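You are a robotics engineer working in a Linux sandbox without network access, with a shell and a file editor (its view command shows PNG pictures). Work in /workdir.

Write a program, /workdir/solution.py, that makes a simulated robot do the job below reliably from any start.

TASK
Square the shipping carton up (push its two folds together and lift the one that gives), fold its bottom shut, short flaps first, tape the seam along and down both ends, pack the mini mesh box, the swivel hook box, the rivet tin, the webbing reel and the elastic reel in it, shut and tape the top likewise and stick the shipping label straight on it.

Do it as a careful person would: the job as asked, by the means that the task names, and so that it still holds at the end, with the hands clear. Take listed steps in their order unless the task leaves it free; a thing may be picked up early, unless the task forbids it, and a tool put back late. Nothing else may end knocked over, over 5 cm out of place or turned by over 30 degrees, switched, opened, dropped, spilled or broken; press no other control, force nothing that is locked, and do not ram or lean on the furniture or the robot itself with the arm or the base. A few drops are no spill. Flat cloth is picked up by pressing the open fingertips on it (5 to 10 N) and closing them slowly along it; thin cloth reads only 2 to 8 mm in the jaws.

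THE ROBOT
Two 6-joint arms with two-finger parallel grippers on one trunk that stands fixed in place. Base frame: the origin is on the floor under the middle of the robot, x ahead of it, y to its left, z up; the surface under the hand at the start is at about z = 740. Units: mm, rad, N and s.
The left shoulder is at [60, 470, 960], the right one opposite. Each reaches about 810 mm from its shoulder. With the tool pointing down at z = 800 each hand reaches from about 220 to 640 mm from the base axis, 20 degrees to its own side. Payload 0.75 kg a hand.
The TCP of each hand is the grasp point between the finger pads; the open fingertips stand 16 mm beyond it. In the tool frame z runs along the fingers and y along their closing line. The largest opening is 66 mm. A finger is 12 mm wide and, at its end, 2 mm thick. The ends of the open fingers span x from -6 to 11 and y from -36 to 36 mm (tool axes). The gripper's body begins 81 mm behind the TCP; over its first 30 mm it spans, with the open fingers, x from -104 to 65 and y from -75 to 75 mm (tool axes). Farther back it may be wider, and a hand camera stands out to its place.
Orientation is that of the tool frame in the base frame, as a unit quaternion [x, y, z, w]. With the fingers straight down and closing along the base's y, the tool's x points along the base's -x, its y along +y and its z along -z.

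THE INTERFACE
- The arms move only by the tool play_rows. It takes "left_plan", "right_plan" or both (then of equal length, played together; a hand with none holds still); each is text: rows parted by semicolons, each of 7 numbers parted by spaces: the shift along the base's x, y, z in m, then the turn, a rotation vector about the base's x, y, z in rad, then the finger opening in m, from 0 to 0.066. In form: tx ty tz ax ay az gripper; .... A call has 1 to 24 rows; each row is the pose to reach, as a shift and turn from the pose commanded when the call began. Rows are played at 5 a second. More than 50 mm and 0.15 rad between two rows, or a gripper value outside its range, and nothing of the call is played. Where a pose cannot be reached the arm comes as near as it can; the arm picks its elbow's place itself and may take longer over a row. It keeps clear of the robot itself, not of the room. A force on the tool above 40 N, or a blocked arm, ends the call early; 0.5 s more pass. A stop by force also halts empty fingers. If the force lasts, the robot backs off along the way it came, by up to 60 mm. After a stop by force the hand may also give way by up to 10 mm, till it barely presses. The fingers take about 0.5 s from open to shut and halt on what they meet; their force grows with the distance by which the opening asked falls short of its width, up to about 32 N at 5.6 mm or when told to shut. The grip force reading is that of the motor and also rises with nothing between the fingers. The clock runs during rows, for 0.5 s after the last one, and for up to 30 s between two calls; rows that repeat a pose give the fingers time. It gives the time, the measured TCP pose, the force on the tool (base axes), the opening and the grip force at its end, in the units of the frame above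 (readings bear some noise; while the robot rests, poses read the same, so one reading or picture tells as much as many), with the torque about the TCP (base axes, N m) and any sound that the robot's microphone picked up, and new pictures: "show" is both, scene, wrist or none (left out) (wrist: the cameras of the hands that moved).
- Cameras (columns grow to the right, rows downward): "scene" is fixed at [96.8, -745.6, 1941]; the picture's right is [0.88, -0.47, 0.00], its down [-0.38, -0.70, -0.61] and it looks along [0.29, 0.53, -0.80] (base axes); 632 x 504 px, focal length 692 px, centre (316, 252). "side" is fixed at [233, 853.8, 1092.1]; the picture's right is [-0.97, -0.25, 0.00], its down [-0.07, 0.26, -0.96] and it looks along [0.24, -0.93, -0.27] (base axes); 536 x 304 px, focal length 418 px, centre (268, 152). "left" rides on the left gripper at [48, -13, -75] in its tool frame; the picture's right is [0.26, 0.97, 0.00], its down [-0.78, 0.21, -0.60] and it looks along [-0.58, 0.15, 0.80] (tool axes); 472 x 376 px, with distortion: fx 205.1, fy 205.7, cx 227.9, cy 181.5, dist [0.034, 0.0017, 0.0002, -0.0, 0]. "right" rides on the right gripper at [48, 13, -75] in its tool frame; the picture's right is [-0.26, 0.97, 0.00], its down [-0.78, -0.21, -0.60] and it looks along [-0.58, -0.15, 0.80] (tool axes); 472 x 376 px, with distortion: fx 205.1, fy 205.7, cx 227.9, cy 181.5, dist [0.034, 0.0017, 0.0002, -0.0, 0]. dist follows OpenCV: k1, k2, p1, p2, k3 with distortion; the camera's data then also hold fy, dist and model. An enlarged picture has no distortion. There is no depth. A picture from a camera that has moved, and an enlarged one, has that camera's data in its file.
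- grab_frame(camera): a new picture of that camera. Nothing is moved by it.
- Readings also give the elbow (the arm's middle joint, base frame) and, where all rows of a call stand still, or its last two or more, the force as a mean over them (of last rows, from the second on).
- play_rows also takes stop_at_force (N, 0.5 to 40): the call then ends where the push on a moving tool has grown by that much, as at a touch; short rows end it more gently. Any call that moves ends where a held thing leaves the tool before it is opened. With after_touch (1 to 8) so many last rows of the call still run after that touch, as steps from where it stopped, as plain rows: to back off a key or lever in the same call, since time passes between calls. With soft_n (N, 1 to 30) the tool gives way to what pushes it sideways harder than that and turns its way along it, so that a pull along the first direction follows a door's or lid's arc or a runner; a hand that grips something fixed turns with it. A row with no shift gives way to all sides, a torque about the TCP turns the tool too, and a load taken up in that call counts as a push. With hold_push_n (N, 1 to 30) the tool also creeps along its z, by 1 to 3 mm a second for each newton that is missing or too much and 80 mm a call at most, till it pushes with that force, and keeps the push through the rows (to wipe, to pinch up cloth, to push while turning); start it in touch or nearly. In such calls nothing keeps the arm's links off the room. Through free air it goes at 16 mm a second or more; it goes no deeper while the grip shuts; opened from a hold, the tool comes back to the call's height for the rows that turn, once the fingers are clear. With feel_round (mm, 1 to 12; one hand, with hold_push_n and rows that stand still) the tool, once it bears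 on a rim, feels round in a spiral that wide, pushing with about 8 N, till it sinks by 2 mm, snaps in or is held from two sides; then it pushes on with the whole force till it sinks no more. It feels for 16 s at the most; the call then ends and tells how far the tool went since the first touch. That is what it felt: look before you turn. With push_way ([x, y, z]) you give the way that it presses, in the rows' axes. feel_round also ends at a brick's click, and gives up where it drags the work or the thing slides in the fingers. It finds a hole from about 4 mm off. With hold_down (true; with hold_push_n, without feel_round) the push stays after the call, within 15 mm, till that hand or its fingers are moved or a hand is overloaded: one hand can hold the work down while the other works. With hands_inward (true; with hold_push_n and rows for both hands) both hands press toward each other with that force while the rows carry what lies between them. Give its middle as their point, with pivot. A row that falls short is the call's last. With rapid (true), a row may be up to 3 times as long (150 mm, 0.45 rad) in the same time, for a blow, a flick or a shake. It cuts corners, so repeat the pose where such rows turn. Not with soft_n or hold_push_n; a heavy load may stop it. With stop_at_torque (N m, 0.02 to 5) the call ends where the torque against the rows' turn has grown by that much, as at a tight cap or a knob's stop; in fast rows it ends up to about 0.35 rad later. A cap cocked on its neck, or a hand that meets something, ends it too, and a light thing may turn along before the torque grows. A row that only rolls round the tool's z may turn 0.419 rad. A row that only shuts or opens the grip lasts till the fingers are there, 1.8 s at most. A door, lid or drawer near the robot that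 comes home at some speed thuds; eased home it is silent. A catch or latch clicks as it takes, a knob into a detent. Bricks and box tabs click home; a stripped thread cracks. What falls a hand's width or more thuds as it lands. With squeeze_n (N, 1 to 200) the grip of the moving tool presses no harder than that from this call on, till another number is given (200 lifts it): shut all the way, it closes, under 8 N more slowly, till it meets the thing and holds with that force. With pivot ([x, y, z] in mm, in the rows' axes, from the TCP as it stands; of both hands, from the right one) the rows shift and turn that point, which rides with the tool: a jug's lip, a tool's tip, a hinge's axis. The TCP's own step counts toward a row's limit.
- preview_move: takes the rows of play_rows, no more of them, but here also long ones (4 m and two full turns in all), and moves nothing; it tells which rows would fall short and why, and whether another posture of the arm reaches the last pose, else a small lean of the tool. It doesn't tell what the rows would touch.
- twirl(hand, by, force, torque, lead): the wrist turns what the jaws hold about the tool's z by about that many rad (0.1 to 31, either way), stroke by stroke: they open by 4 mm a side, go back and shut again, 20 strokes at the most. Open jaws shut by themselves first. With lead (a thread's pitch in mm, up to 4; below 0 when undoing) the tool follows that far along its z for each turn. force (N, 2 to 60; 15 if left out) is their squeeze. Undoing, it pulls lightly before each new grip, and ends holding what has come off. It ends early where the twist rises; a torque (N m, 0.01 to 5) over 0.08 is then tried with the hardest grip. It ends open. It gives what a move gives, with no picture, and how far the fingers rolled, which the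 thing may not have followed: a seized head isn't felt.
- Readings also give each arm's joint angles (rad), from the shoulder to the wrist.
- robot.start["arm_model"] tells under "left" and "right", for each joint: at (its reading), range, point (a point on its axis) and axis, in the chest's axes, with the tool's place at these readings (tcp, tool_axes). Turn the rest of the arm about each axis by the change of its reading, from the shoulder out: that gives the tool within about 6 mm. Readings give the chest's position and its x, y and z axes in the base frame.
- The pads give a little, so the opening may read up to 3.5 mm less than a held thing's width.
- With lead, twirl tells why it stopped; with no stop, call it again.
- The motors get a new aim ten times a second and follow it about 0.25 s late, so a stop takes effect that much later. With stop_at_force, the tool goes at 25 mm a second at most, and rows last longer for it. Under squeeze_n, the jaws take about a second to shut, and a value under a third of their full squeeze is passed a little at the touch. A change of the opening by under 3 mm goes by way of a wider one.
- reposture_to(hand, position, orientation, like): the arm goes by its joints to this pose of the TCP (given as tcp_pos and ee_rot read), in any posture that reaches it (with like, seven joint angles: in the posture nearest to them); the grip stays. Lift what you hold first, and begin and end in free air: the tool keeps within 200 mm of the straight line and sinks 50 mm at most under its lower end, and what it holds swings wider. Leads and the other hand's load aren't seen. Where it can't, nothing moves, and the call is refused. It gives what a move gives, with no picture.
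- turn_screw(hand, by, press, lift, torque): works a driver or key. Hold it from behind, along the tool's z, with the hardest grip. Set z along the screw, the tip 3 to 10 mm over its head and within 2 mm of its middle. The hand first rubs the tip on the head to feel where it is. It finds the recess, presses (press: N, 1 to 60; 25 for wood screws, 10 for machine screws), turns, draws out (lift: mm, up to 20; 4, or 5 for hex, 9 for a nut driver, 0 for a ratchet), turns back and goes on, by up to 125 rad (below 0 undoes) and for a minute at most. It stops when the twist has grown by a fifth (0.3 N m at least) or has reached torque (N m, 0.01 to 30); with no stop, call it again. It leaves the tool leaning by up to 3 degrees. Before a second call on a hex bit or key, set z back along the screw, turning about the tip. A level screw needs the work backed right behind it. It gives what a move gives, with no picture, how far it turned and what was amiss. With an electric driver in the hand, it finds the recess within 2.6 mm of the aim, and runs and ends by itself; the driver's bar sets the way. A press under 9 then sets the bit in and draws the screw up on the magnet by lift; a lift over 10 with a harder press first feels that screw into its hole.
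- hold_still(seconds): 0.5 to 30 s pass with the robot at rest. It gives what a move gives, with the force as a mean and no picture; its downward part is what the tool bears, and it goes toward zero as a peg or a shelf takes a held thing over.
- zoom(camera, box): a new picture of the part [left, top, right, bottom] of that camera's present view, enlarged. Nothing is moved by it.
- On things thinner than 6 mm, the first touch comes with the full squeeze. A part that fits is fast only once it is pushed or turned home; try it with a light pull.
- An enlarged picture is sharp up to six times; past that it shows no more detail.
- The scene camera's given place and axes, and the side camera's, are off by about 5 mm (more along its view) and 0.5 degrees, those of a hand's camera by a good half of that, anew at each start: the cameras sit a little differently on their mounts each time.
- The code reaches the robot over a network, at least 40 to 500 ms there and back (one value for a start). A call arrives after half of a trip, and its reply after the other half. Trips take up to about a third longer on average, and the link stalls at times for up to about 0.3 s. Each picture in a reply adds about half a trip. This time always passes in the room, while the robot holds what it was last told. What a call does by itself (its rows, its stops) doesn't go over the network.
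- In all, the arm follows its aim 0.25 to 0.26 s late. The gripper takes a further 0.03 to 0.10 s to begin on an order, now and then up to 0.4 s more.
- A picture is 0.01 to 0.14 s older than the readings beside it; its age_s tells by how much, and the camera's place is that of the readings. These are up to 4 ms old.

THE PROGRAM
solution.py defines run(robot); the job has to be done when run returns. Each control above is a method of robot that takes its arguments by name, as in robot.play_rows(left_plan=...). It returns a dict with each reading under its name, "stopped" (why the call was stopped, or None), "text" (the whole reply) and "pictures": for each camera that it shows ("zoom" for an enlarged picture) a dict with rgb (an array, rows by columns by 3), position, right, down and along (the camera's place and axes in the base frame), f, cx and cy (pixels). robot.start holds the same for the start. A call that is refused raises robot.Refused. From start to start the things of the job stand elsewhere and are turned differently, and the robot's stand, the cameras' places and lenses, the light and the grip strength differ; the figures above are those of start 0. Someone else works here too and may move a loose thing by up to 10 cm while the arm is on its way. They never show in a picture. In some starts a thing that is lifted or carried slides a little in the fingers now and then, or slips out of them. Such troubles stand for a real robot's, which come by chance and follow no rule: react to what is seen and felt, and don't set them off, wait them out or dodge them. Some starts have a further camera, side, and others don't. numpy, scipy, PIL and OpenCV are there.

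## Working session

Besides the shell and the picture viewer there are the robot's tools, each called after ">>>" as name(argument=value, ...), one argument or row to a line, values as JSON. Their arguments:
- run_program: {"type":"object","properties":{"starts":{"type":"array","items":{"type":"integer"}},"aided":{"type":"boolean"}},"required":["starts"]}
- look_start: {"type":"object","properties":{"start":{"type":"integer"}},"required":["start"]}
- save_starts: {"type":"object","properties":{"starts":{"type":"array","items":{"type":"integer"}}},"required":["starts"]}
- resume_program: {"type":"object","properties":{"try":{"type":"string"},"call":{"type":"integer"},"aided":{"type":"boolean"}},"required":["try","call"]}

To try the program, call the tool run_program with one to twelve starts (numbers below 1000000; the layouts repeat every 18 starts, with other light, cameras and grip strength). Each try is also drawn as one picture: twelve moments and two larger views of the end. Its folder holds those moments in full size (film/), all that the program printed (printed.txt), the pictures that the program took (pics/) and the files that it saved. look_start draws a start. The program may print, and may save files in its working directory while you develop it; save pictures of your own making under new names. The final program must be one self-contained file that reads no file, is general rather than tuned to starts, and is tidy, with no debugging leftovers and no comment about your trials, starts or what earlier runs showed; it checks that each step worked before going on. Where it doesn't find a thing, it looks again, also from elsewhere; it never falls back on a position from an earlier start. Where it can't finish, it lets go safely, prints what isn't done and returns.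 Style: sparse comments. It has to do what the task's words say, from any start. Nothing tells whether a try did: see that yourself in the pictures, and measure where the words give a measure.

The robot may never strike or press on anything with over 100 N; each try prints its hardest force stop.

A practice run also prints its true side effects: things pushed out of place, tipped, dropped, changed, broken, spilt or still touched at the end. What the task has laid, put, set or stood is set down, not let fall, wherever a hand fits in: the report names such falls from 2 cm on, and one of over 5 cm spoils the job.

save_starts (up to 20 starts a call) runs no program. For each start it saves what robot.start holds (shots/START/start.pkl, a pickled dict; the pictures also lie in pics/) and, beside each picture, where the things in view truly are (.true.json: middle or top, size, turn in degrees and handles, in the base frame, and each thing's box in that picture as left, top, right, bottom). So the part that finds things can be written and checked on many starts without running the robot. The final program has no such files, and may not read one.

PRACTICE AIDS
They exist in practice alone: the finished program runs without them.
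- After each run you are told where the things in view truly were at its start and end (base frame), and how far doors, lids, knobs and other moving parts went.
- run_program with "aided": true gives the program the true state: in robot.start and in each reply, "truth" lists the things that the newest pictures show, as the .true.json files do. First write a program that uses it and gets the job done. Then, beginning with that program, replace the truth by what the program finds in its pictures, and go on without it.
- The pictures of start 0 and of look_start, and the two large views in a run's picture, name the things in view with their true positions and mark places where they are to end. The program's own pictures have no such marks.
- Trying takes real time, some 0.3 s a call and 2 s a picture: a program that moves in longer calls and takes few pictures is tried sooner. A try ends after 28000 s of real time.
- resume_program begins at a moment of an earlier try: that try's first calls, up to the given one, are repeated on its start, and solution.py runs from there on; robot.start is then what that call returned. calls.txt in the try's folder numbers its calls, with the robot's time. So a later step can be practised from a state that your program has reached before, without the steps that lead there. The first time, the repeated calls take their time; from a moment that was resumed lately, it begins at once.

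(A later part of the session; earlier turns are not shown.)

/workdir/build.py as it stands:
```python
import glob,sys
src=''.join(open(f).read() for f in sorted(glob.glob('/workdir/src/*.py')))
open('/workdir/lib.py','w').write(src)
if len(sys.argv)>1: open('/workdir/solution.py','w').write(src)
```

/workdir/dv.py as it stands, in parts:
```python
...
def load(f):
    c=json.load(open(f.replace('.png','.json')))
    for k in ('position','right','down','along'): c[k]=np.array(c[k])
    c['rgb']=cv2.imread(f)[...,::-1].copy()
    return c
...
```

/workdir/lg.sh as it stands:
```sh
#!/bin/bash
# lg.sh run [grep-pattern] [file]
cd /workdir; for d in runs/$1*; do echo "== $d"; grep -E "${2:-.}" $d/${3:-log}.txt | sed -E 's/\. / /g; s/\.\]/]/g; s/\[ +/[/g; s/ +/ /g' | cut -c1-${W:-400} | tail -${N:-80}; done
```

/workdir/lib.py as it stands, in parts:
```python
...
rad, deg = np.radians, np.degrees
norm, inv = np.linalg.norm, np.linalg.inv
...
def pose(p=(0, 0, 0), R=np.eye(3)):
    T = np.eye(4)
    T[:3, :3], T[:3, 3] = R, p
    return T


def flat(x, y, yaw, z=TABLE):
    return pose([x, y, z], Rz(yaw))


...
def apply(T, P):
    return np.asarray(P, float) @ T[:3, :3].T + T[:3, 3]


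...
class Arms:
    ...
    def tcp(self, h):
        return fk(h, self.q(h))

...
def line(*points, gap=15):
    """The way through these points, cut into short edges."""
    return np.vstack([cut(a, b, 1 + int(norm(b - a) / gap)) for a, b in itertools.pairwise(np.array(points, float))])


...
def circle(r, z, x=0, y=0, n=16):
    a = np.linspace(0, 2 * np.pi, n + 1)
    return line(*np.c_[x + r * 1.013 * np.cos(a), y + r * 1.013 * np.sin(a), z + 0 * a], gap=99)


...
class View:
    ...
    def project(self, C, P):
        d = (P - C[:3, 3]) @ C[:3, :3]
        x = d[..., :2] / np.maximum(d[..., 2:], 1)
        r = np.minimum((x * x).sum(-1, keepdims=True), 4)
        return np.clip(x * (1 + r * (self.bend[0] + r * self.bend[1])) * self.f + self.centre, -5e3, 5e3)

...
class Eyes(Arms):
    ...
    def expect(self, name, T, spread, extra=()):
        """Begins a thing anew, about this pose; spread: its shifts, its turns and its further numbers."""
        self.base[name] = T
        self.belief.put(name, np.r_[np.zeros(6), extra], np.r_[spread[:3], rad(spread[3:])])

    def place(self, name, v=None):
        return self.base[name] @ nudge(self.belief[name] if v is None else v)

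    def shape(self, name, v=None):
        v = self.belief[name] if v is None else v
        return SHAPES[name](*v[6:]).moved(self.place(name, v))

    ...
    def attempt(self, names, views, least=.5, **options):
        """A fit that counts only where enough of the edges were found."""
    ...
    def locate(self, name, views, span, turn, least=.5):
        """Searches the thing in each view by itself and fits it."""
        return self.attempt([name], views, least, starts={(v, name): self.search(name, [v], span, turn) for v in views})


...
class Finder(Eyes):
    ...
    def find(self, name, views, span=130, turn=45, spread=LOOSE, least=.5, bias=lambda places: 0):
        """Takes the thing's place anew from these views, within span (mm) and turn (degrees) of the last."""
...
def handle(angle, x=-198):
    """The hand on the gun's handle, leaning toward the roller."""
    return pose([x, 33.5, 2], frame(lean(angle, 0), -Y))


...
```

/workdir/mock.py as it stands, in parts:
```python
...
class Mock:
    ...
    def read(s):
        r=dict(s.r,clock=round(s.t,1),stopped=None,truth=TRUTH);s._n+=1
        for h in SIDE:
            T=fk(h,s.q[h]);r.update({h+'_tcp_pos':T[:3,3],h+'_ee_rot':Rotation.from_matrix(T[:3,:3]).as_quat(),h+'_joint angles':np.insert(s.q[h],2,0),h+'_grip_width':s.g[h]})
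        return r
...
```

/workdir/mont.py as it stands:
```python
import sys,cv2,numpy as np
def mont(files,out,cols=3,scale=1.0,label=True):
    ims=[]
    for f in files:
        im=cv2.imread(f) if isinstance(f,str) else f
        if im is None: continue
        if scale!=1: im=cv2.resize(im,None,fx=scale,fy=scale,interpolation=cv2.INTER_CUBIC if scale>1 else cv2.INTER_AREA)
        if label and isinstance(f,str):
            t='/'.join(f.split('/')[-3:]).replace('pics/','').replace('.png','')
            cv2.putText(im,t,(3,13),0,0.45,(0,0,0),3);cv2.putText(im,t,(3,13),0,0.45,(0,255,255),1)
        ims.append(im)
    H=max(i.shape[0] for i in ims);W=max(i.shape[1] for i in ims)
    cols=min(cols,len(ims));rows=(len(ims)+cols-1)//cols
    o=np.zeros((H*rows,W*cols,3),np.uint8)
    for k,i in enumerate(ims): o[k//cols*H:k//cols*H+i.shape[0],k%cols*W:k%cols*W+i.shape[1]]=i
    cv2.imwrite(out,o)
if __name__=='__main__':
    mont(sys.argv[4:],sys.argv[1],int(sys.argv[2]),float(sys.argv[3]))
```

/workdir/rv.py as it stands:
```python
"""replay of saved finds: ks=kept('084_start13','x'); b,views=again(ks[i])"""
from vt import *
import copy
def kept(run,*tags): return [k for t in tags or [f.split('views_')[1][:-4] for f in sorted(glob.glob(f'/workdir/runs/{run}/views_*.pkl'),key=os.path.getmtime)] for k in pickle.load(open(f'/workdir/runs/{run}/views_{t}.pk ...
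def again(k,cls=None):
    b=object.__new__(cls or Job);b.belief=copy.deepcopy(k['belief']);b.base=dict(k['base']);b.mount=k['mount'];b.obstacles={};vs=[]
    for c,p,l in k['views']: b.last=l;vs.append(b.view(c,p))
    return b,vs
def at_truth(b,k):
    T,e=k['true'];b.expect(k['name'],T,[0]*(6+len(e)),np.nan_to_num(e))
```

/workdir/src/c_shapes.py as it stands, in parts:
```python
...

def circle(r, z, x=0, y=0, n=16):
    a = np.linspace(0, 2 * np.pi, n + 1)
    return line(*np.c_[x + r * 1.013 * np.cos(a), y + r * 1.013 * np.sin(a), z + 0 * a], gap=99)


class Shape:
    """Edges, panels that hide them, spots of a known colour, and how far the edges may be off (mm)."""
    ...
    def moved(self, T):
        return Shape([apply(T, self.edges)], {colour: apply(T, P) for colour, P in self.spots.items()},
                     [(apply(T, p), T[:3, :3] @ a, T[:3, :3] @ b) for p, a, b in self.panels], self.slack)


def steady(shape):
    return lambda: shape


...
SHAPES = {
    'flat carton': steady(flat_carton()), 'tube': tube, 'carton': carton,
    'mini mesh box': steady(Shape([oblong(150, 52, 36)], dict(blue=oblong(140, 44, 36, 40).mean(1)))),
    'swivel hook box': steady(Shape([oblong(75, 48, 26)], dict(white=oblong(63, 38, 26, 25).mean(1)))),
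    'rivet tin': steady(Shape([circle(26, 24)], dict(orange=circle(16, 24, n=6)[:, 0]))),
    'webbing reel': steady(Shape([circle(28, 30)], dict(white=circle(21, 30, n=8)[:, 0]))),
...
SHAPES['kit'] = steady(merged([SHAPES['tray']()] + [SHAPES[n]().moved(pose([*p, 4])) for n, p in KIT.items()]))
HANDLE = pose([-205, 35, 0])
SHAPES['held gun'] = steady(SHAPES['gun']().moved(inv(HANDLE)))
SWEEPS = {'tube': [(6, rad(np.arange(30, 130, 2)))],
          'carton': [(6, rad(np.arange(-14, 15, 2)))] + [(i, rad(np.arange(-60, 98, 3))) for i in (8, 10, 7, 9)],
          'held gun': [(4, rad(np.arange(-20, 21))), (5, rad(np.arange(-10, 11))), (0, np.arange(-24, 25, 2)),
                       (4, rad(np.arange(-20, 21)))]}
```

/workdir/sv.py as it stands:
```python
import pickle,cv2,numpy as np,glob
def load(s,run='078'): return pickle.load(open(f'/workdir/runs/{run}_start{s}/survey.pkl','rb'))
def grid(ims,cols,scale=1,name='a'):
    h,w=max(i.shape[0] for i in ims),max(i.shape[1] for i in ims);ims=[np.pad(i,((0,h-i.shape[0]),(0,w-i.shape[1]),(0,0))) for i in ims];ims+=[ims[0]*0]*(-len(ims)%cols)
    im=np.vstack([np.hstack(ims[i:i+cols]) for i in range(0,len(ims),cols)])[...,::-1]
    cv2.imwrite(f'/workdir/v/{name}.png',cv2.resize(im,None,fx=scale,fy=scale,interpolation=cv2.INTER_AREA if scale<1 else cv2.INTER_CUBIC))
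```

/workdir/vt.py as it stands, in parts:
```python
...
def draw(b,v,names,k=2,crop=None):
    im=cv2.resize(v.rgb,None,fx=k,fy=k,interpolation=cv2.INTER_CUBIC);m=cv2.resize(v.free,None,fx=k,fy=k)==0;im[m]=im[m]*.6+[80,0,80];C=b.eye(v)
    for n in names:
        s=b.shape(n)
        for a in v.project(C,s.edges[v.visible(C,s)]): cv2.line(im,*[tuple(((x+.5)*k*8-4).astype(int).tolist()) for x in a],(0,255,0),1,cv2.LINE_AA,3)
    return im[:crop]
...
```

```bash
cd /workdir; cat dv.py | head -40; ls shots | tr '\n' ' '; cat > t.py <<'E'
import pickle,numpy as np,cv2
from PIL import Image
tiles=[]
for S in (0,2,3,5,7,9,11,13,16,18,31,49):
    st=pickle.load(open(f'shots/{S}/start.pkl','rb'));c=st['pictures']['scene']
    xs=np.arange(100,400,1.);ys=np.arange(-350,350,1.)
    Yg,Xg=np.meshgrid(-ys,xs[::-1]);P=np.stack([Xg,Yg,740+0*Xg],-1)-c['position']
    z=P@c['along'];u=c['cx']+c['f']*(P@c['right'])/z;v=c['cy']+c['f']*(P@c['down'])/z
    im=cv2.remap(c['rgb'],u.astype(np.float32),v.astype(np.float32),1)
    for x in (150,200,250): cv2.line(im,(0,399-x),(60,399-x),(255,0,0),1);cv2.line(im,(640,399-x),(700,399-x),(255,0,0),1);cv2.putText(im,str(x),(62,403-x),0,.4,(255,255,0))
    cv2.putText(im,str(S),(5,15),0,.6,(255,255,0));tiles.append(im)
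Image.fromarray(np.vstack([np.hstack(tiles[i:i+3]) for i in range(0,12,3)])).resize((1680,960)).save('v/a.png')
E
python3 t.py
```

```text
import json,cv2,numpy as np,glob,pickle
def load(f):
    c=json.load(open(f.replace('.png','.json')))
    for k in ('position','right','down','along'): c[k]=np.array(c[k])
    c['rgb']=cv2.imread(f)[...,::-1].copy()
    return c
def proj(c,P):
    d=np.asarray(P,float)-c['position'];z=d@c['along'];x=d@c['right']/z;y=d@c['down']/z
    if c.get('dist') is not None:
        k=c['dist'];r=x*x+y*y;s=1+k[0]*r+k[1]*r*r
        x,y=x*s+2*k[2]*x*y+k[3]*(r+2*x*x),y*s+k[2]*(r+2*y*y)+2*k[3]*x*y
    return np.stack([c['cx']+c['f']*x,c['cy']+c.get('fy',c['f'])*y],-1)
def ortho(c,x0,x1,y0,y1,z,s=1.,grid=50):
    X,Y=np.meshgrid(np.arange(x0,x1,1/s),np.arange(y1,y0,-1/s))
    uv=proj(c,np.stack([X,Y,X*0+z],-1)).astype(np.float32)
    im=cv2.remap(c['rgb'][...,::-1],uv[...,0]-.5,uv[...,1]-.5,cv2.INTER_CUBIC).copy()
    if grid:
        for x in range(int(np.ceil(x0/grid))*grid,int(x1),grid):
            u=int((x-x0)*s);cv2.line(im,(u,0),(u,9999),(0,200,0),1);cv2.putText(im,str(x),(u+2,12),0,.4,(0,255,255))
        for y in range(int(np.ceil(y0/grid))*grid,int(y1),grid):
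            v=int((y1-y)*s);cv2.line(im,(0,v),(9999,v),(0,200,0),1);cv2.putText(im,str(y),(2,v-2),0,.4,(0,255,255))
    return im
0 1 10 11 12 13 14 15 16 17 18 2 3 31 34 4 49 5 6 7 8 9 
```

View /workdir/v/a.png

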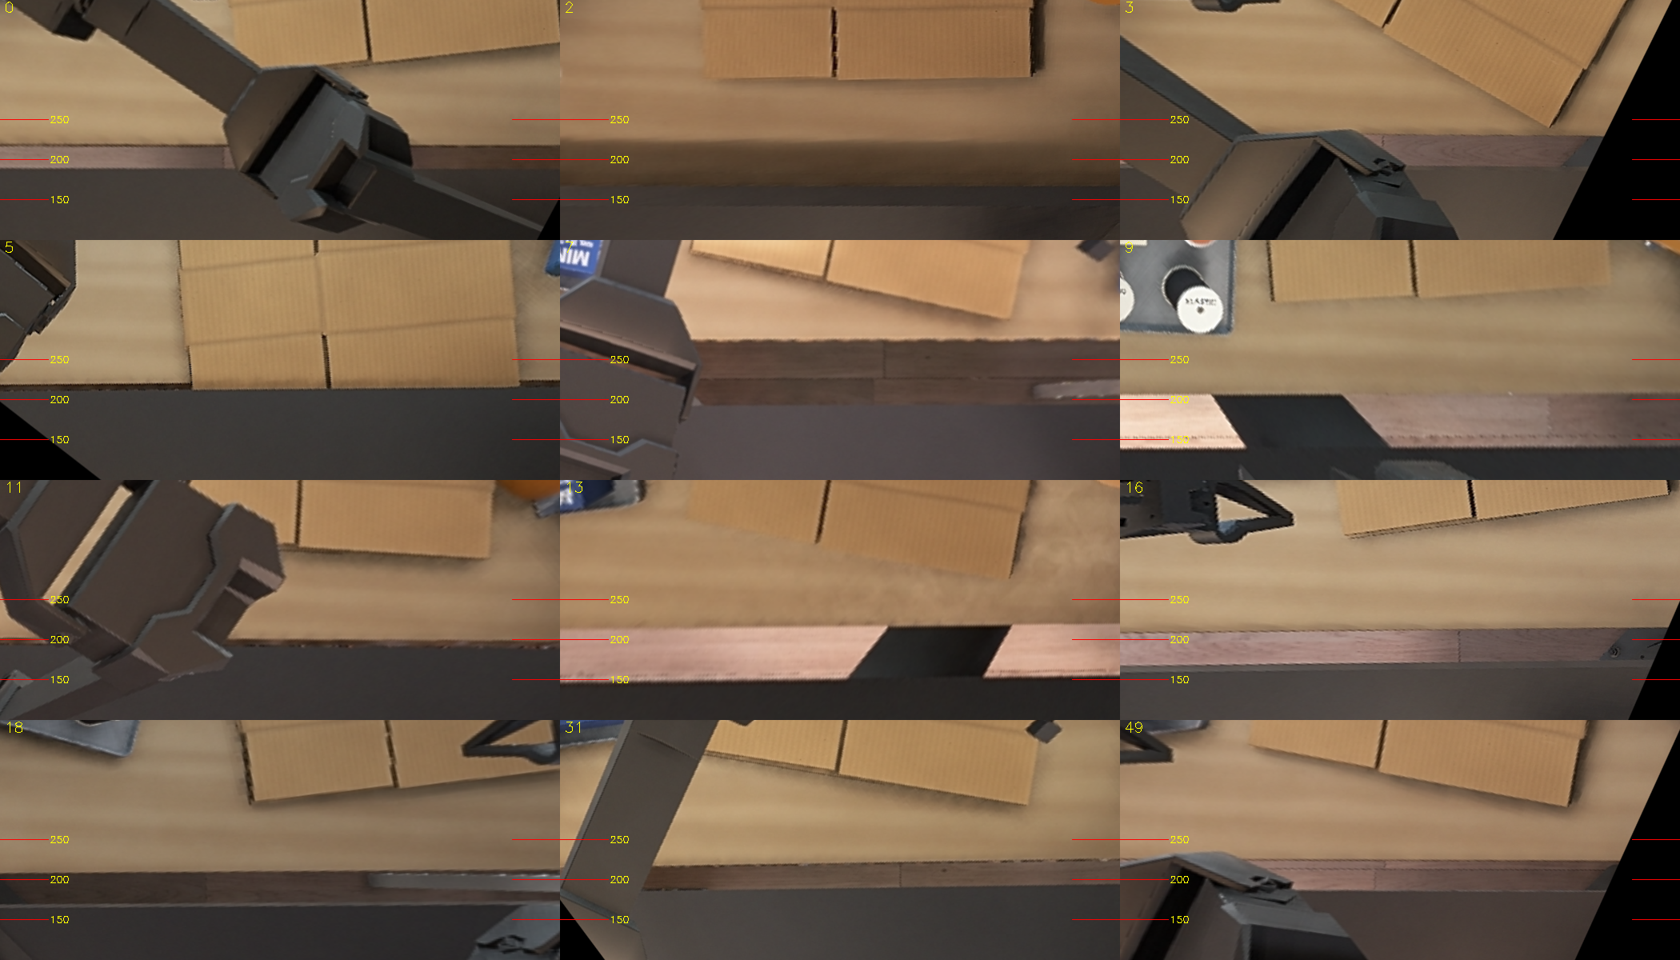

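```bash
cd /workdir; sed -i 's/for S in (0,2,3,5,7,9,11,13,16,18,31,49)/for S in (1,4,6,8,10,12,14,15,17)/; s/range(0,12,3)\])).resize((1680,960))/range(0,9,3)])).resize((1470,630))/' t.py; python3 t.py
```

```text
(no output)
```

View /workdir/v/a.png

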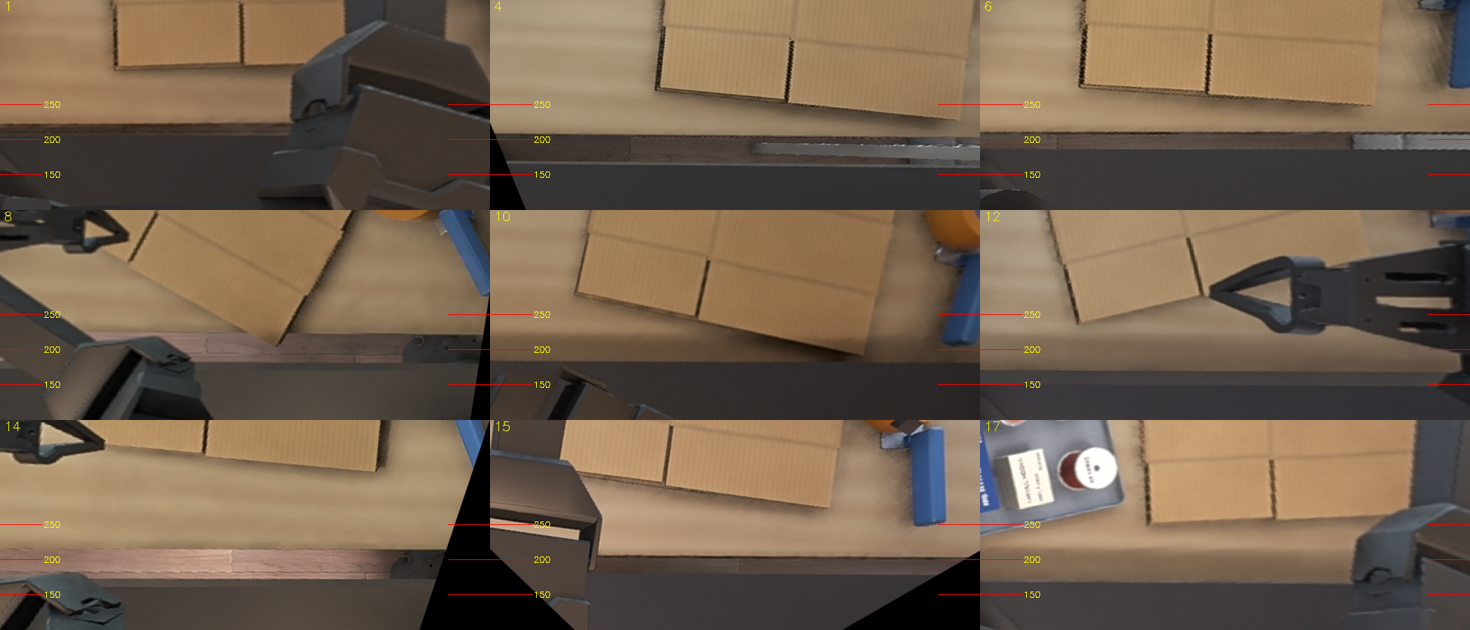

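```bash
cd /workdir; for r in 079 083 084 085; do N=40 W=120 ./lg.sh $r "MARK [456]"; done
```

```text
== runs/079_start0
MARK 4 t 278.1 real 263 cpu 14 C[310 -60 876] y-39 t90 W=93 
== runs/079_start12
MARK 4 t 223.6 real 239 cpu 14 C[311 -59 876] y-40 t90 W=94 
== runs/079_start16
MARK 4 t 287.3 real 285 cpu 14 C[307 -64 876] y-40 t90 W=95 
== runs/079_start3
MARK 4 t 248.8 real 252 cpu 13 C[306 -68 876] y-40 t90 W=94 
== runs/079_start9
MARK 4 t 287.3 real 280 cpu 14 C[314 -63 876] y-38 t90 W=93 
== runs/083_start0
MARK 4 t 269.4 real 190 cpu 14 C[320 -58 876] y-34 t90 W=91 
== runs/083_start13
MARK 4 t 244.9 real 183 cpu 15 C[315 -61 876] y-36 t90 W=92 
== runs/083_start16
MARK 4 t 296.8 real 211 cpu 16 C[313 -63 876] y-38 t90 W=93 
MARK 5 t 596.6 real 459 cpu 26 C[273 7 876] y-59 t90 W=88 LBF=76 RBF=72 
== runs/083_start3
MARK 4 t 274.4 real 199 cpu 15 C[314 -69 876] y-38 t90 W=94 
== runs/084_start0
MARK 4 t 271.8 real 262 cpu 14 C[314 -61 876] y-38 t90 W=94 
== runs/084_start13
MARK 4 t 233.4 real 228 cpu 14 C[312 -61 876] y-35 t90 W=92 
MARK 5 t 309.3 real 300 cpu 17 C[306 -49 876] y-37 t90 W=88 LBF=89 RBF=86 
MARK 6 t 361.1 real 351 cpu 20 BBF=16 C[307 -53 876] y-40 t90 W=90 FBF=23 LBF=89 RBF=86 
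== runs/084_start16
MARK 4 t 287.1 real 284 cpu 16 C[312 -62 876] y-37 t90 W=92 
MARK 5 t 385.5 real 364 cpu 18 C[310 -49 876] y-37 t90 W=88 LBF=89 RBF=86 
MARK 6 t 450.3 real 430 cpu 21 BBF=16 C[310 -56 876] y-39 t90 W=89 FBF=22 LBF=89 RBF=86 
== runs/085_start0
MARK 4 t 282.6 real 224 cpu 16 C[315 -61 876] y-37 t90 W=92 
MARK 5 t 387.8 real 305 cpu 19 C[309 -45 876] y-39 t90 W=88 RBF=86 
MARK 6 t 450.8 real 354 cpu 22 BBF=16 C[310 -47 876] y-41 t90 W=90 FBF=24 RBF=86 
== runs/085_start13
MARK 4 t 230.4 real 185 cpu 15 C[314 -60 876] y-36 t90 W=92 
MARK 5 t 311.4 real 253 cpu 18 C[310 -45 876] y-37 t90 W=88 LBF=89 RBF=87 
MARK 6 t 365.0 real 299 cpu 21 BBF=17 C[311 -50 876] y-39 t90 W=89 FBF=23 LBF=89 RBF=87 
== runs/085_start16
MARK 4 t 273.3 real 216 cpu 15 C[311 -62 876] y-38 t90 W=94 
MARK 5 t 366.1 real 290 cpu 17 C[306 -48 876] y-39 t90 W=88 RBF=86 
MARK 6 t 430.1 real 339 cpu 20 BBF=14 C[308 -54 876] y-41 t90 W=90 FBF=23 LBF=89 RBF=86 
```

```bash
cd /workdir; cat vt.py; cat > t.py <<'E'
from rv import *
from PIL import Image
ks=kept('085_start13','1')
tiles=[]
def crop(b,v,name,r,size=620,overlay=True):
    C=b.eye(v);sh=b.shape(name);uv=v.project(C,sh.edges.reshape(-1,3));c=v.project(C,apply(b.place(name),np.array([-95,30,0.])+(0 if name=='gun' else -HANDLE[:3,3])))
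    k=size/2/r;M=np.float32([[k,0,size/2-k*c[0]],[0,k,size/2-k*c[1]]]);im=cv2.warpAffine(v.rgb,M,(size,size),flags=cv2.INTER_CUBIC)
    if overlay:
        for p in uv: cv2.circle(im,tuple(((p-c)*k+size/2).astype(int)),1,(0,255,0),-1)
    return im
for k in ks:
    if k['name']=='gun' and k.get('locate'):
        b,vs=again(k);b.locate('gun',vs,40,8);tiles.append(crop(b,vs[0],'gun',105))
ks=[k for k in kept('085_start16','x') if k['name']=='held gun']
for i in (0,5,7):
    k=ks[i];b,vs=again(k);at_truth(b,k);tiles.append(crop(b,vs[1],'held gun',110)[::-1,::-1])
Image.fromarray(np.vstack([np.hstack(tiles[:3]),np.hstack(tiles[3:6])])).save('v/a.png')
E
python3 t.py
```

```text
"""offline vision helpers"""
from dev import *
from sv import *
class Fake:
    def __init__(s,start): s.start=start
S0=pickle.load(open('/workdir/shots/13/start.pkl','rb'))
M0={h:inv(pose(S0[h+'_tcp_pos'],Rotation.from_quat(S0[h+'_ee_rot']).as_matrix()))@camera_pose(S0['pictures'][h]) for h in SIDE}
def start_of(D):
    if 'left_joint angles' not in D[0]['last']:
        last={h+'_grip_width':66 for h in SIDE}
        for k,o in enumerate(D):
            if k in(4,9): last['left_joint angles']=D[3 if k==4 else 0]['last']['left_joint angles']
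            for h in SIDE:
                if h in o['pics']: last[h+'_joint angles']=np.insert(ik(h,camera_pose(o['pics'][h])@inv(M0[h])),2,0)
            o['last']=dict(last)
    return dict(D[0]['last'],pictures=D[0]['pics'])
def at(b,o,*cams):
    b.last=o['last'];return [b.view(c,o['pics'][c]) for c in (cams or o['pics'])]
def draw(b,v,names,k=2,crop=None):
    im=cv2.resize(v.rgb,None,fx=k,fy=k,interpolation=cv2.INTER_CUBIC);m=cv2.resize(v.free,None,fx=k,fy=k)==0;im[m]=im[m]*.6+[80,0,80];C=b.eye(v)
    for n in names:
        s=b.shape(n)
        for a in v.project(C,s.edges[v.visible(C,s)]): cv2.line(im,*[tuple(((x+.5)*k*8-4).astype(int).tolist()) for x in a],(0,255,0),1,cv2.LINE_AA,3)
    return im[:crop]
def ortho(b,v,T,x0,x1,y0,y1,z,k=3,g=20):
    Xs,Ys=np.meshgrid(np.arange(x0,x1,1/k),np.arange(y1,y0,-1/k));uv=v.project(b.eye(v),apply(T,np.dstack([Xs,Ys,0*Xs+z])))
    im=cv2.remap(v.rgb,uv.astype(np.float32),None,cv2.INTER_CUBIC)
    for x in range(-600,600,g):
        for y in range(-600,600,g): cv2.circle(im,(int((x-x0)*k),int((y1-y)*k)),3 if x%100==0 and y%100==0 else 1,(0,255,0),-1)
    return im
def truth(o,n):
    T=o['truth']
    if n=='gun': g=T['blue tape gun'];return pose([*g['centre'][:2],769],Rz(rad(g['yaw'])))@pose([141.5,-50.5,0])
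    if n=='label': t=T[n];return pose(t['centre'],Rz(rad(t['yaw']+90)))
    if n=='carton': t=T[n];return flat(*t['centre'][:2],rad(t['yaw']))
    t=T[n];return flat(*t['centre'][:2],rad(t['yaw']),744)
def calibrated(s):
    D=load(s);b=Eyes(Fake(start_of(D)));ok=[b.sight_fingers(h,D[0]['pics'][h]) for h in SIDE]
    v,=at(b,D[0],'left');b.expect('kit',flat(530,350,0),[0]*6);T=b.place('kit',b.search('kit',[v],230,180))
    b.expect('tray',T,[30,30,0,0,0,10])
    for n,p in KIT.items(): b.expect(n,T@pose([*p,4]),[30,30,0,0,0,10*('box' in n)])
    for k in (0,1,2,3): ok.append(b.locate_kit(at(b,D[k],'left')[0],45 if k else 5,8))
    v,=at(b,D[0],'right')
    for n,T,span,turn in (('gun',flat(550,-420,0,769),200,60),('label',flat(660,-370,0,815),160,60)):
        b.expect(n,T,[0]*6);b.expect(n,b.place(n,b.search(n,[v],span,turn)),[30,30,0,0,0,10]);ok.append(b.attempt([n],[v]))
    for k,n in ((4,'gun'),(5,'gun'),(6,'label'),(7,'gun')): ok.append(b.locate(n,at(b,D[k]),40,8))
    return D,b,ok
```

View /workdir/v/a.png

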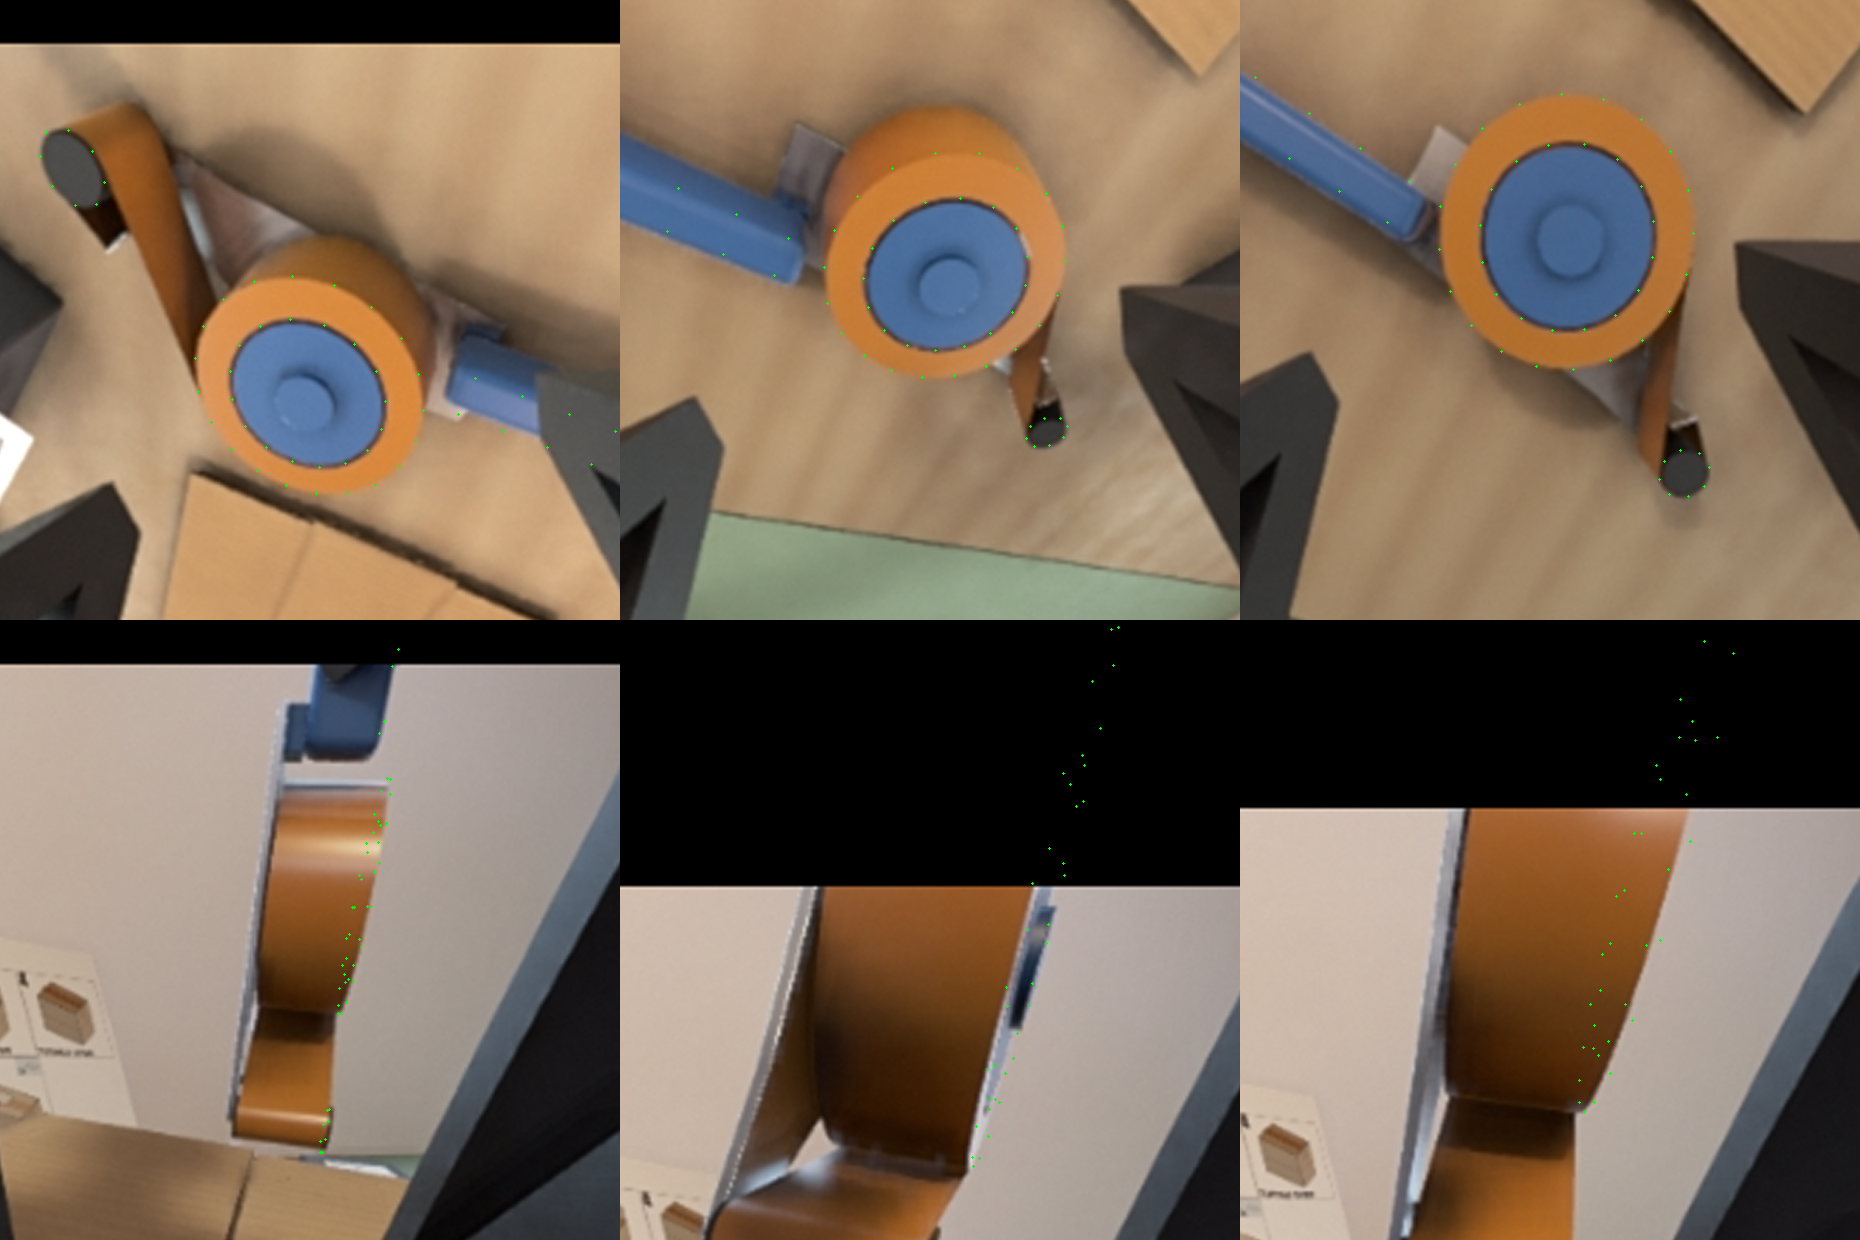

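```bash
cd /workdir; python3 - <<'E'
import re
p='src/c_shapes.py';s=open(p).read()
s=s.replace('''def circle(r, z, x=0, y=0, n=16):
    a = np.linspace(0, 2 * np.pi, n + 1)
''','''def circle(r, z, x=0, y=0, n=16, arc=(0, 360)):
    a = rad(np.linspace(*arc, n + 1))
''')
s=s.replace('''KIT = {''','''def gun_front():
    """The tape gun as it shows from ahead, from the place where it is held."""
    edges = [line([12.3, -2, -22], [12.3, -2, 22]), line([-158, 42, -22], [-158, 42, 22]), line([-175, 30, -12], [-175, 30, 12])]
    for z in (24.5, -24.5):
        edges += [circle(53.8, z, -106.8, 58.5, 9, (200, 350)), line([-11, -6, z], [-40, 48, z]), line([-11, -9, z], [9, -9, z])]
    middle = np.vstack([circle(53.8, 0, -106.8, 58.5, 4, (240, 330))[:, 0], [[-20, 11, 0]]])
    return Shape(edges, dict(orange=np.vstack([middle + 17 * Z, middle - 17 * Z]), blue=[[-183, 24, 10], [-183, 24, -10]]),
                 slack=[1, 2, 2, .6, .6, .6, 1.5, 1.5, 1.5]).moved(inv(HANDLE))


HANDLE = pose([-205, 35, 0])
KIT = {''',1)
s=s.replace('''HANDLE = pose([-205, 35, 0])
SHAPES['held gun'] = steady(SHAPES['gun']().moved(inv(HANDLE)))
''','')
s=s.replace("'tube': tube, 'carton': carton,","'tube': tube, 'carton': carton, 'held gun': steady(gun_front()),")
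s=s.replace("""'held gun': [(4, rad(np.arange(-20, 21))), (5, rad(np.arange(-10, 11))), (0, np.arange(-24, 25, 2)),
                       (4, rad(np.arange(-20, 21)))]}""","""'held gun': [(4, rad(np.arange(-20, 20, .5))), (0, np.arange(-24, 40, 2)), (2, np.arange(-8, 9)),
                       (4, rad(np.arange(-20, 20, .5)))]}""")
open(p,'w').write(s)
E
python3 build.py; cat > t.py <<'E'
from rv import *
from PIL import Image
tiles=[]
for S in (0,13,16):
  ks=[k for k in kept(f'085_start{S}','x') if k['name']=='held gun']
  for i in (0,1,3,4,6,7):
    k=ks[i];b,vs=again(k);b.last=k['views'][1][2];v=vs[1]
    b.expect('carton',b.place('carton'),[3,3,0,0,0,1]+[1]*6,b.belief['carton'][6:])
    T=k['true'][0];c=k['T']['carton'];Kt=flat(*c['centre'][:2],rad(c['yaw']),924)@pose([0,87,0])
    b.expect('held gun',b.tcp('right')@inv(handle(38,-208))@HANDLE,[0]*6)
    t=time.time() if 0 else 0
    ok=b.find('held gun',[v],0,spread=[8,2,4,3,5,2],least=.4)
    r1=apply(inv(b.place('carton')),(b.place('held gun')@inv(HANDLE))[:3,3])
    sh=b.attempt(['carton','held gun'],[v],.3)
    r2=apply(inv(b.place('carton')),(b.place('held gun')@inv(HANDLE))[:3,3]);rt=apply(inv(Kt),(T@inv(HANDLE))[:3,3])
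    print(S,k['at'],ok,sh and {n:round(x,2) for n,x in sh.items()},'true',rt,'err1',r1-rt,'err2',r2-rt)
    if i in(0,3,6): tiles.append(draw(b,v,['carton','held gun'],2)[::-1,::-1][:560,200:820])
Image.fromarray(np.vstack([np.hstack(tiles[i:i+3]) for i in (0,3,6)])).resize((1550,1400)).save('v/a.png')
E
python3 t.py
```

```text
0 fetch_gun:1513 True {'carton': np.float64(0.52), 'held gun': np.float64(0.85)} true [235.9  -2.8  -9.6] err1 [ 1.4 -3.9 -0.5] err2 [ 2.4 -2.3 -0.7]
0 stroke:1534 True {'carton': np.float64(0.58), 'held gun': np.float64(0.71)} true [170.2   2.8 -32.8] err1 [-3.   0.8 -8.5] err2 [-3.6  2.5 -8.7]
0 stroke:1536 True {'carton': np.float64(0.58), 'held gun': np.float64(0.51)} true [137.3   3.3 -45.5] err1 [-15.2  -3.8  -6.3] err2 [-15.5  -2.1  -6.6]
0 stroke:1537 True {'carton': np.float64(0.56), 'held gun': np.float64(0.74)} true [138.5  -8.3  -9.9] err1 [-34.7  -2.8  -3.5] err2 [-35.7  -0.9  -3.4]
0 stroke:1539 True {'carton': np.float64(0.48), 'held gun': np.float64(0.88)} true [104.7   3.3  16.7] err1 [-2.1 -3.  -3.1] err2 [-2.2 -2.  -3. ]
0 stroke:1540 True {'carton': np.float64(0.44), 'held gun': np.float64(0.93)} true [67.3 -2.4 16.4] err1 [ 0.7 -0.8  0.4] err2 [0.9 0.5 0.2]
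13 fetch_gun:1513 True {'carton': np.float64(0.54), 'held gun': np.float64(0.88)} true [234.7  -2.6  -4.6] err1 [ 1.4 -4.6 -5.8] err2 [ 0.9 -2.6 -6. ]
13 stroke:1534 True {'carton': np.float64(0.58), 'held gun': np.float64(0.6)} true [164.1   3.9 -38.7] err1 [ 5.9 -5.6 -9.3] err2 [ 6.2 -3.6 -9.4]
13 stroke:1536 True {'carton': np.float64(0.58), 'held gun': np.float64(0.57)} true [138.6   0.8 -44.2] err1 [-5.4 -4.4 -5.4] err2 [-4.5 -2.5 -5.6]
13 stroke:1537 True {'carton': np.float64(0.54), 'held gun': np.float64(0.55)} true [137.9   1.1 -10.9] err1 [-19.5  -4.3  -8.3] err2 [-16.4  -2.4  -8.1]
13 stroke:1539 True {'carton': np.float64(0.54), 'held gun': np.float64(0.9)} true [102.1  -5.1  16. ] err1 [ 3.6 -0.9 -0. ] err2 [ 3.8  0.7 -0.1]
13 stroke:1540 True {'carton': np.float64(0.29), 'held gun': np.float64(0.9)} true [67.5  0.3 16.1] err1 [ 1.8 -3.6 -2.6] err2 [ 1.4 -2.5 -2.5]
16 fetch_gun:1513 True {'carton': np.float64(0.62), 'held gun': np.float64(0.88)} true [227.2  -8.1  -3. ] err1 [ 2.  -0.9 -5.2] err2 [ 0.9 -1.2 -5. ]
16 stroke:1534 True {'carton': np.float64(0.62), 'held gun': np.float64(0.71)} true [164.5   0.9 -36.5] err1 [ 5.3 -1.2 -5.4] err2 [ 5.3 -1.6 -5.5]
16 stroke:1536 True {'carton': np.float64(0.62), 'held gun': np.float64(0.52)} true [137.9   0.6 -45.9] err1 [-15.8   3.6 -11.7] err2 [-17.    4.4 -11.7]
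16 stroke:1537 True {'carton': np.float64(0.58), 'held gun': np.float64(0.49)} true [138.6 -12.5 -21.7] err1 [-34.4  -8.4 -17.7] err2 [-34.   -7.5 -17.9]
16 stroke:1539 True {'carton': np.float64(0.5), 'held gun': np.float64(0.94)} true [87.8  2.6 16.1] err1 [ 3.4 -2.4 -3.5] err2 [ 2.1 -1.9 -3. ]
16 stroke:1540 True {'carton': np.float64(0.42), 'held gun': np.float64(0.93)} true [77.9 -3.3 16.3] err1 [ 6.4  0.2 -2.1] err2 [ 5.3  0.5 -1.8]
```

View /workdir/v/a.png

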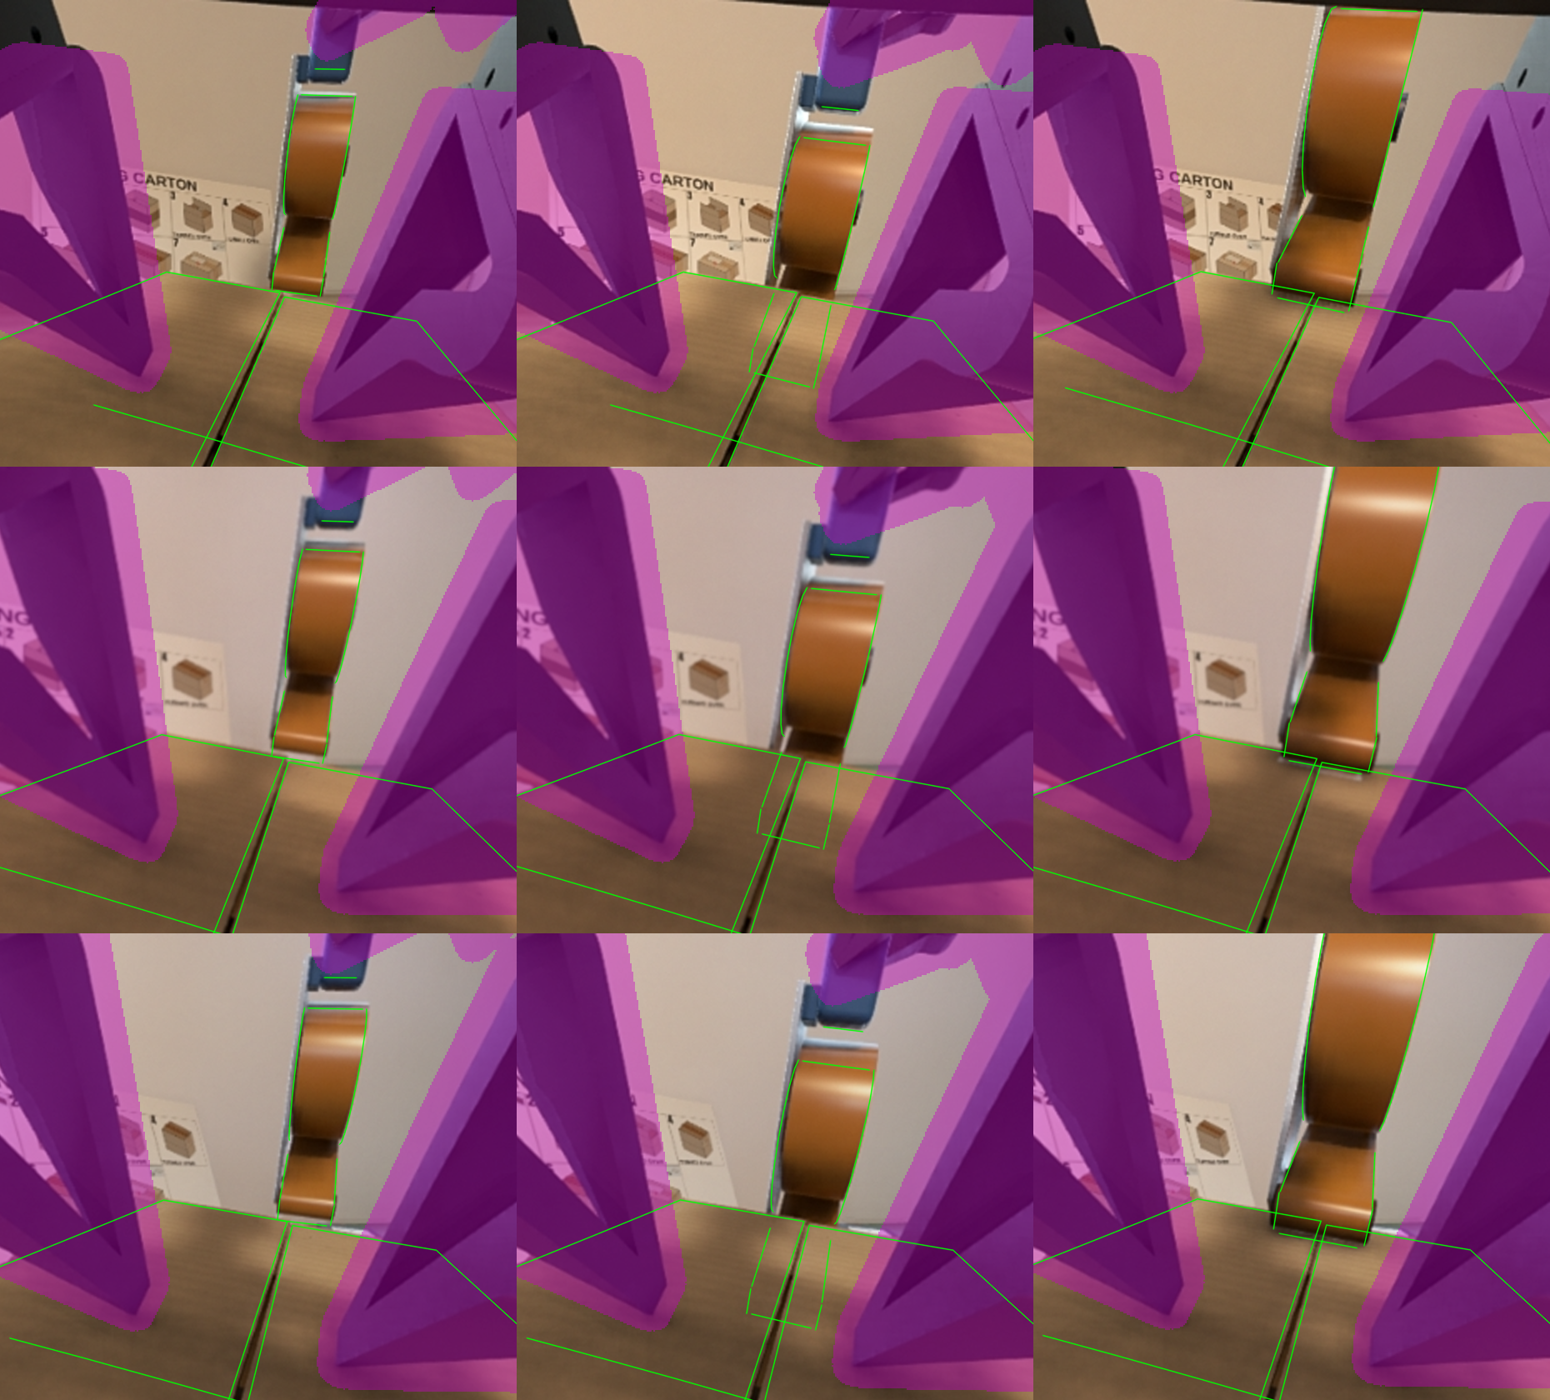

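```bash
cd /workdir; python3 mont.py v/a.png 2 1.3 $(ls runs/085_start0/pics/*_scene.png | tail -1) $(ls runs/085_start16/pics/*_scene.png | tail -1); N=30 W=200 ./lg.sh 085 "stroke:153[5-9]" trace
```

```text
== runs/085_start0
536.2 stroke:1535 r p[505 -95 1075] e[-0 -2 -1] r0 F[9 7 -2] g22 | 
539.7 stroke:1536 r p[491 -82 1076] e[-12 8 -1] r1 F[2 -6 -6] g22 | 
544.4 stroke:1537 r p[486 -77 1112] e[-16 14 1] r1 F[-3 -10 -8] g24 | 
548.8 stroke:1538 r p[479 -65 1139] e[-3 8 -0] r1 F[10 8 0] g22 | 
552.4 stroke:1539 r p[481 -73 1138] e[-3 -1 -1] r1 F[6 6 5] g22 | 
== runs/085_start13
434.6 stroke:1535 r p[513 -85 1073] e[-2 0 1] r0 F[11 6 -1] g22 | 
436.8 stroke:1536 r p[503 -76 1072] e[-10 7 -0] r1 F[13 4 -3] g22 | 
440.4 stroke:1537 r p[499 -72 1107] e[-14 11 0] r1 F[-3 -10 -8] g23 | 
443.7 stroke:1538 r p[489 -60 1136] e[-1 5 1] r1 F[10 8 1] g22 | 
446.0 stroke:1539 r p[486 -65 1132] e[-5 1 -3] r1 F[3 4 3] g22 | 
== runs/085_start16
523.3 stroke:1535 r p[509 -92 1070] e[1 -2 0] r0 F[9 6 -2] g22 | 
526.9 stroke:1536 r p[494 -78 1069] e[-12 11 -1] r0 F[9 -1 -2] g22 | 
532.0 stroke:1537 r p[484 -69 1092] e[-21 20 -13] r3 F[8 -6 -9] g25 | 
537.0 stroke:1538 r p[469 -58 1147] e[-15 12 15] r2 F[9 7 0] g22 | 
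541.3 stroke:1539 r p[480 -68 1128] e[-5 1 -5] r3 F[-4 -3 3] g22 | 
```

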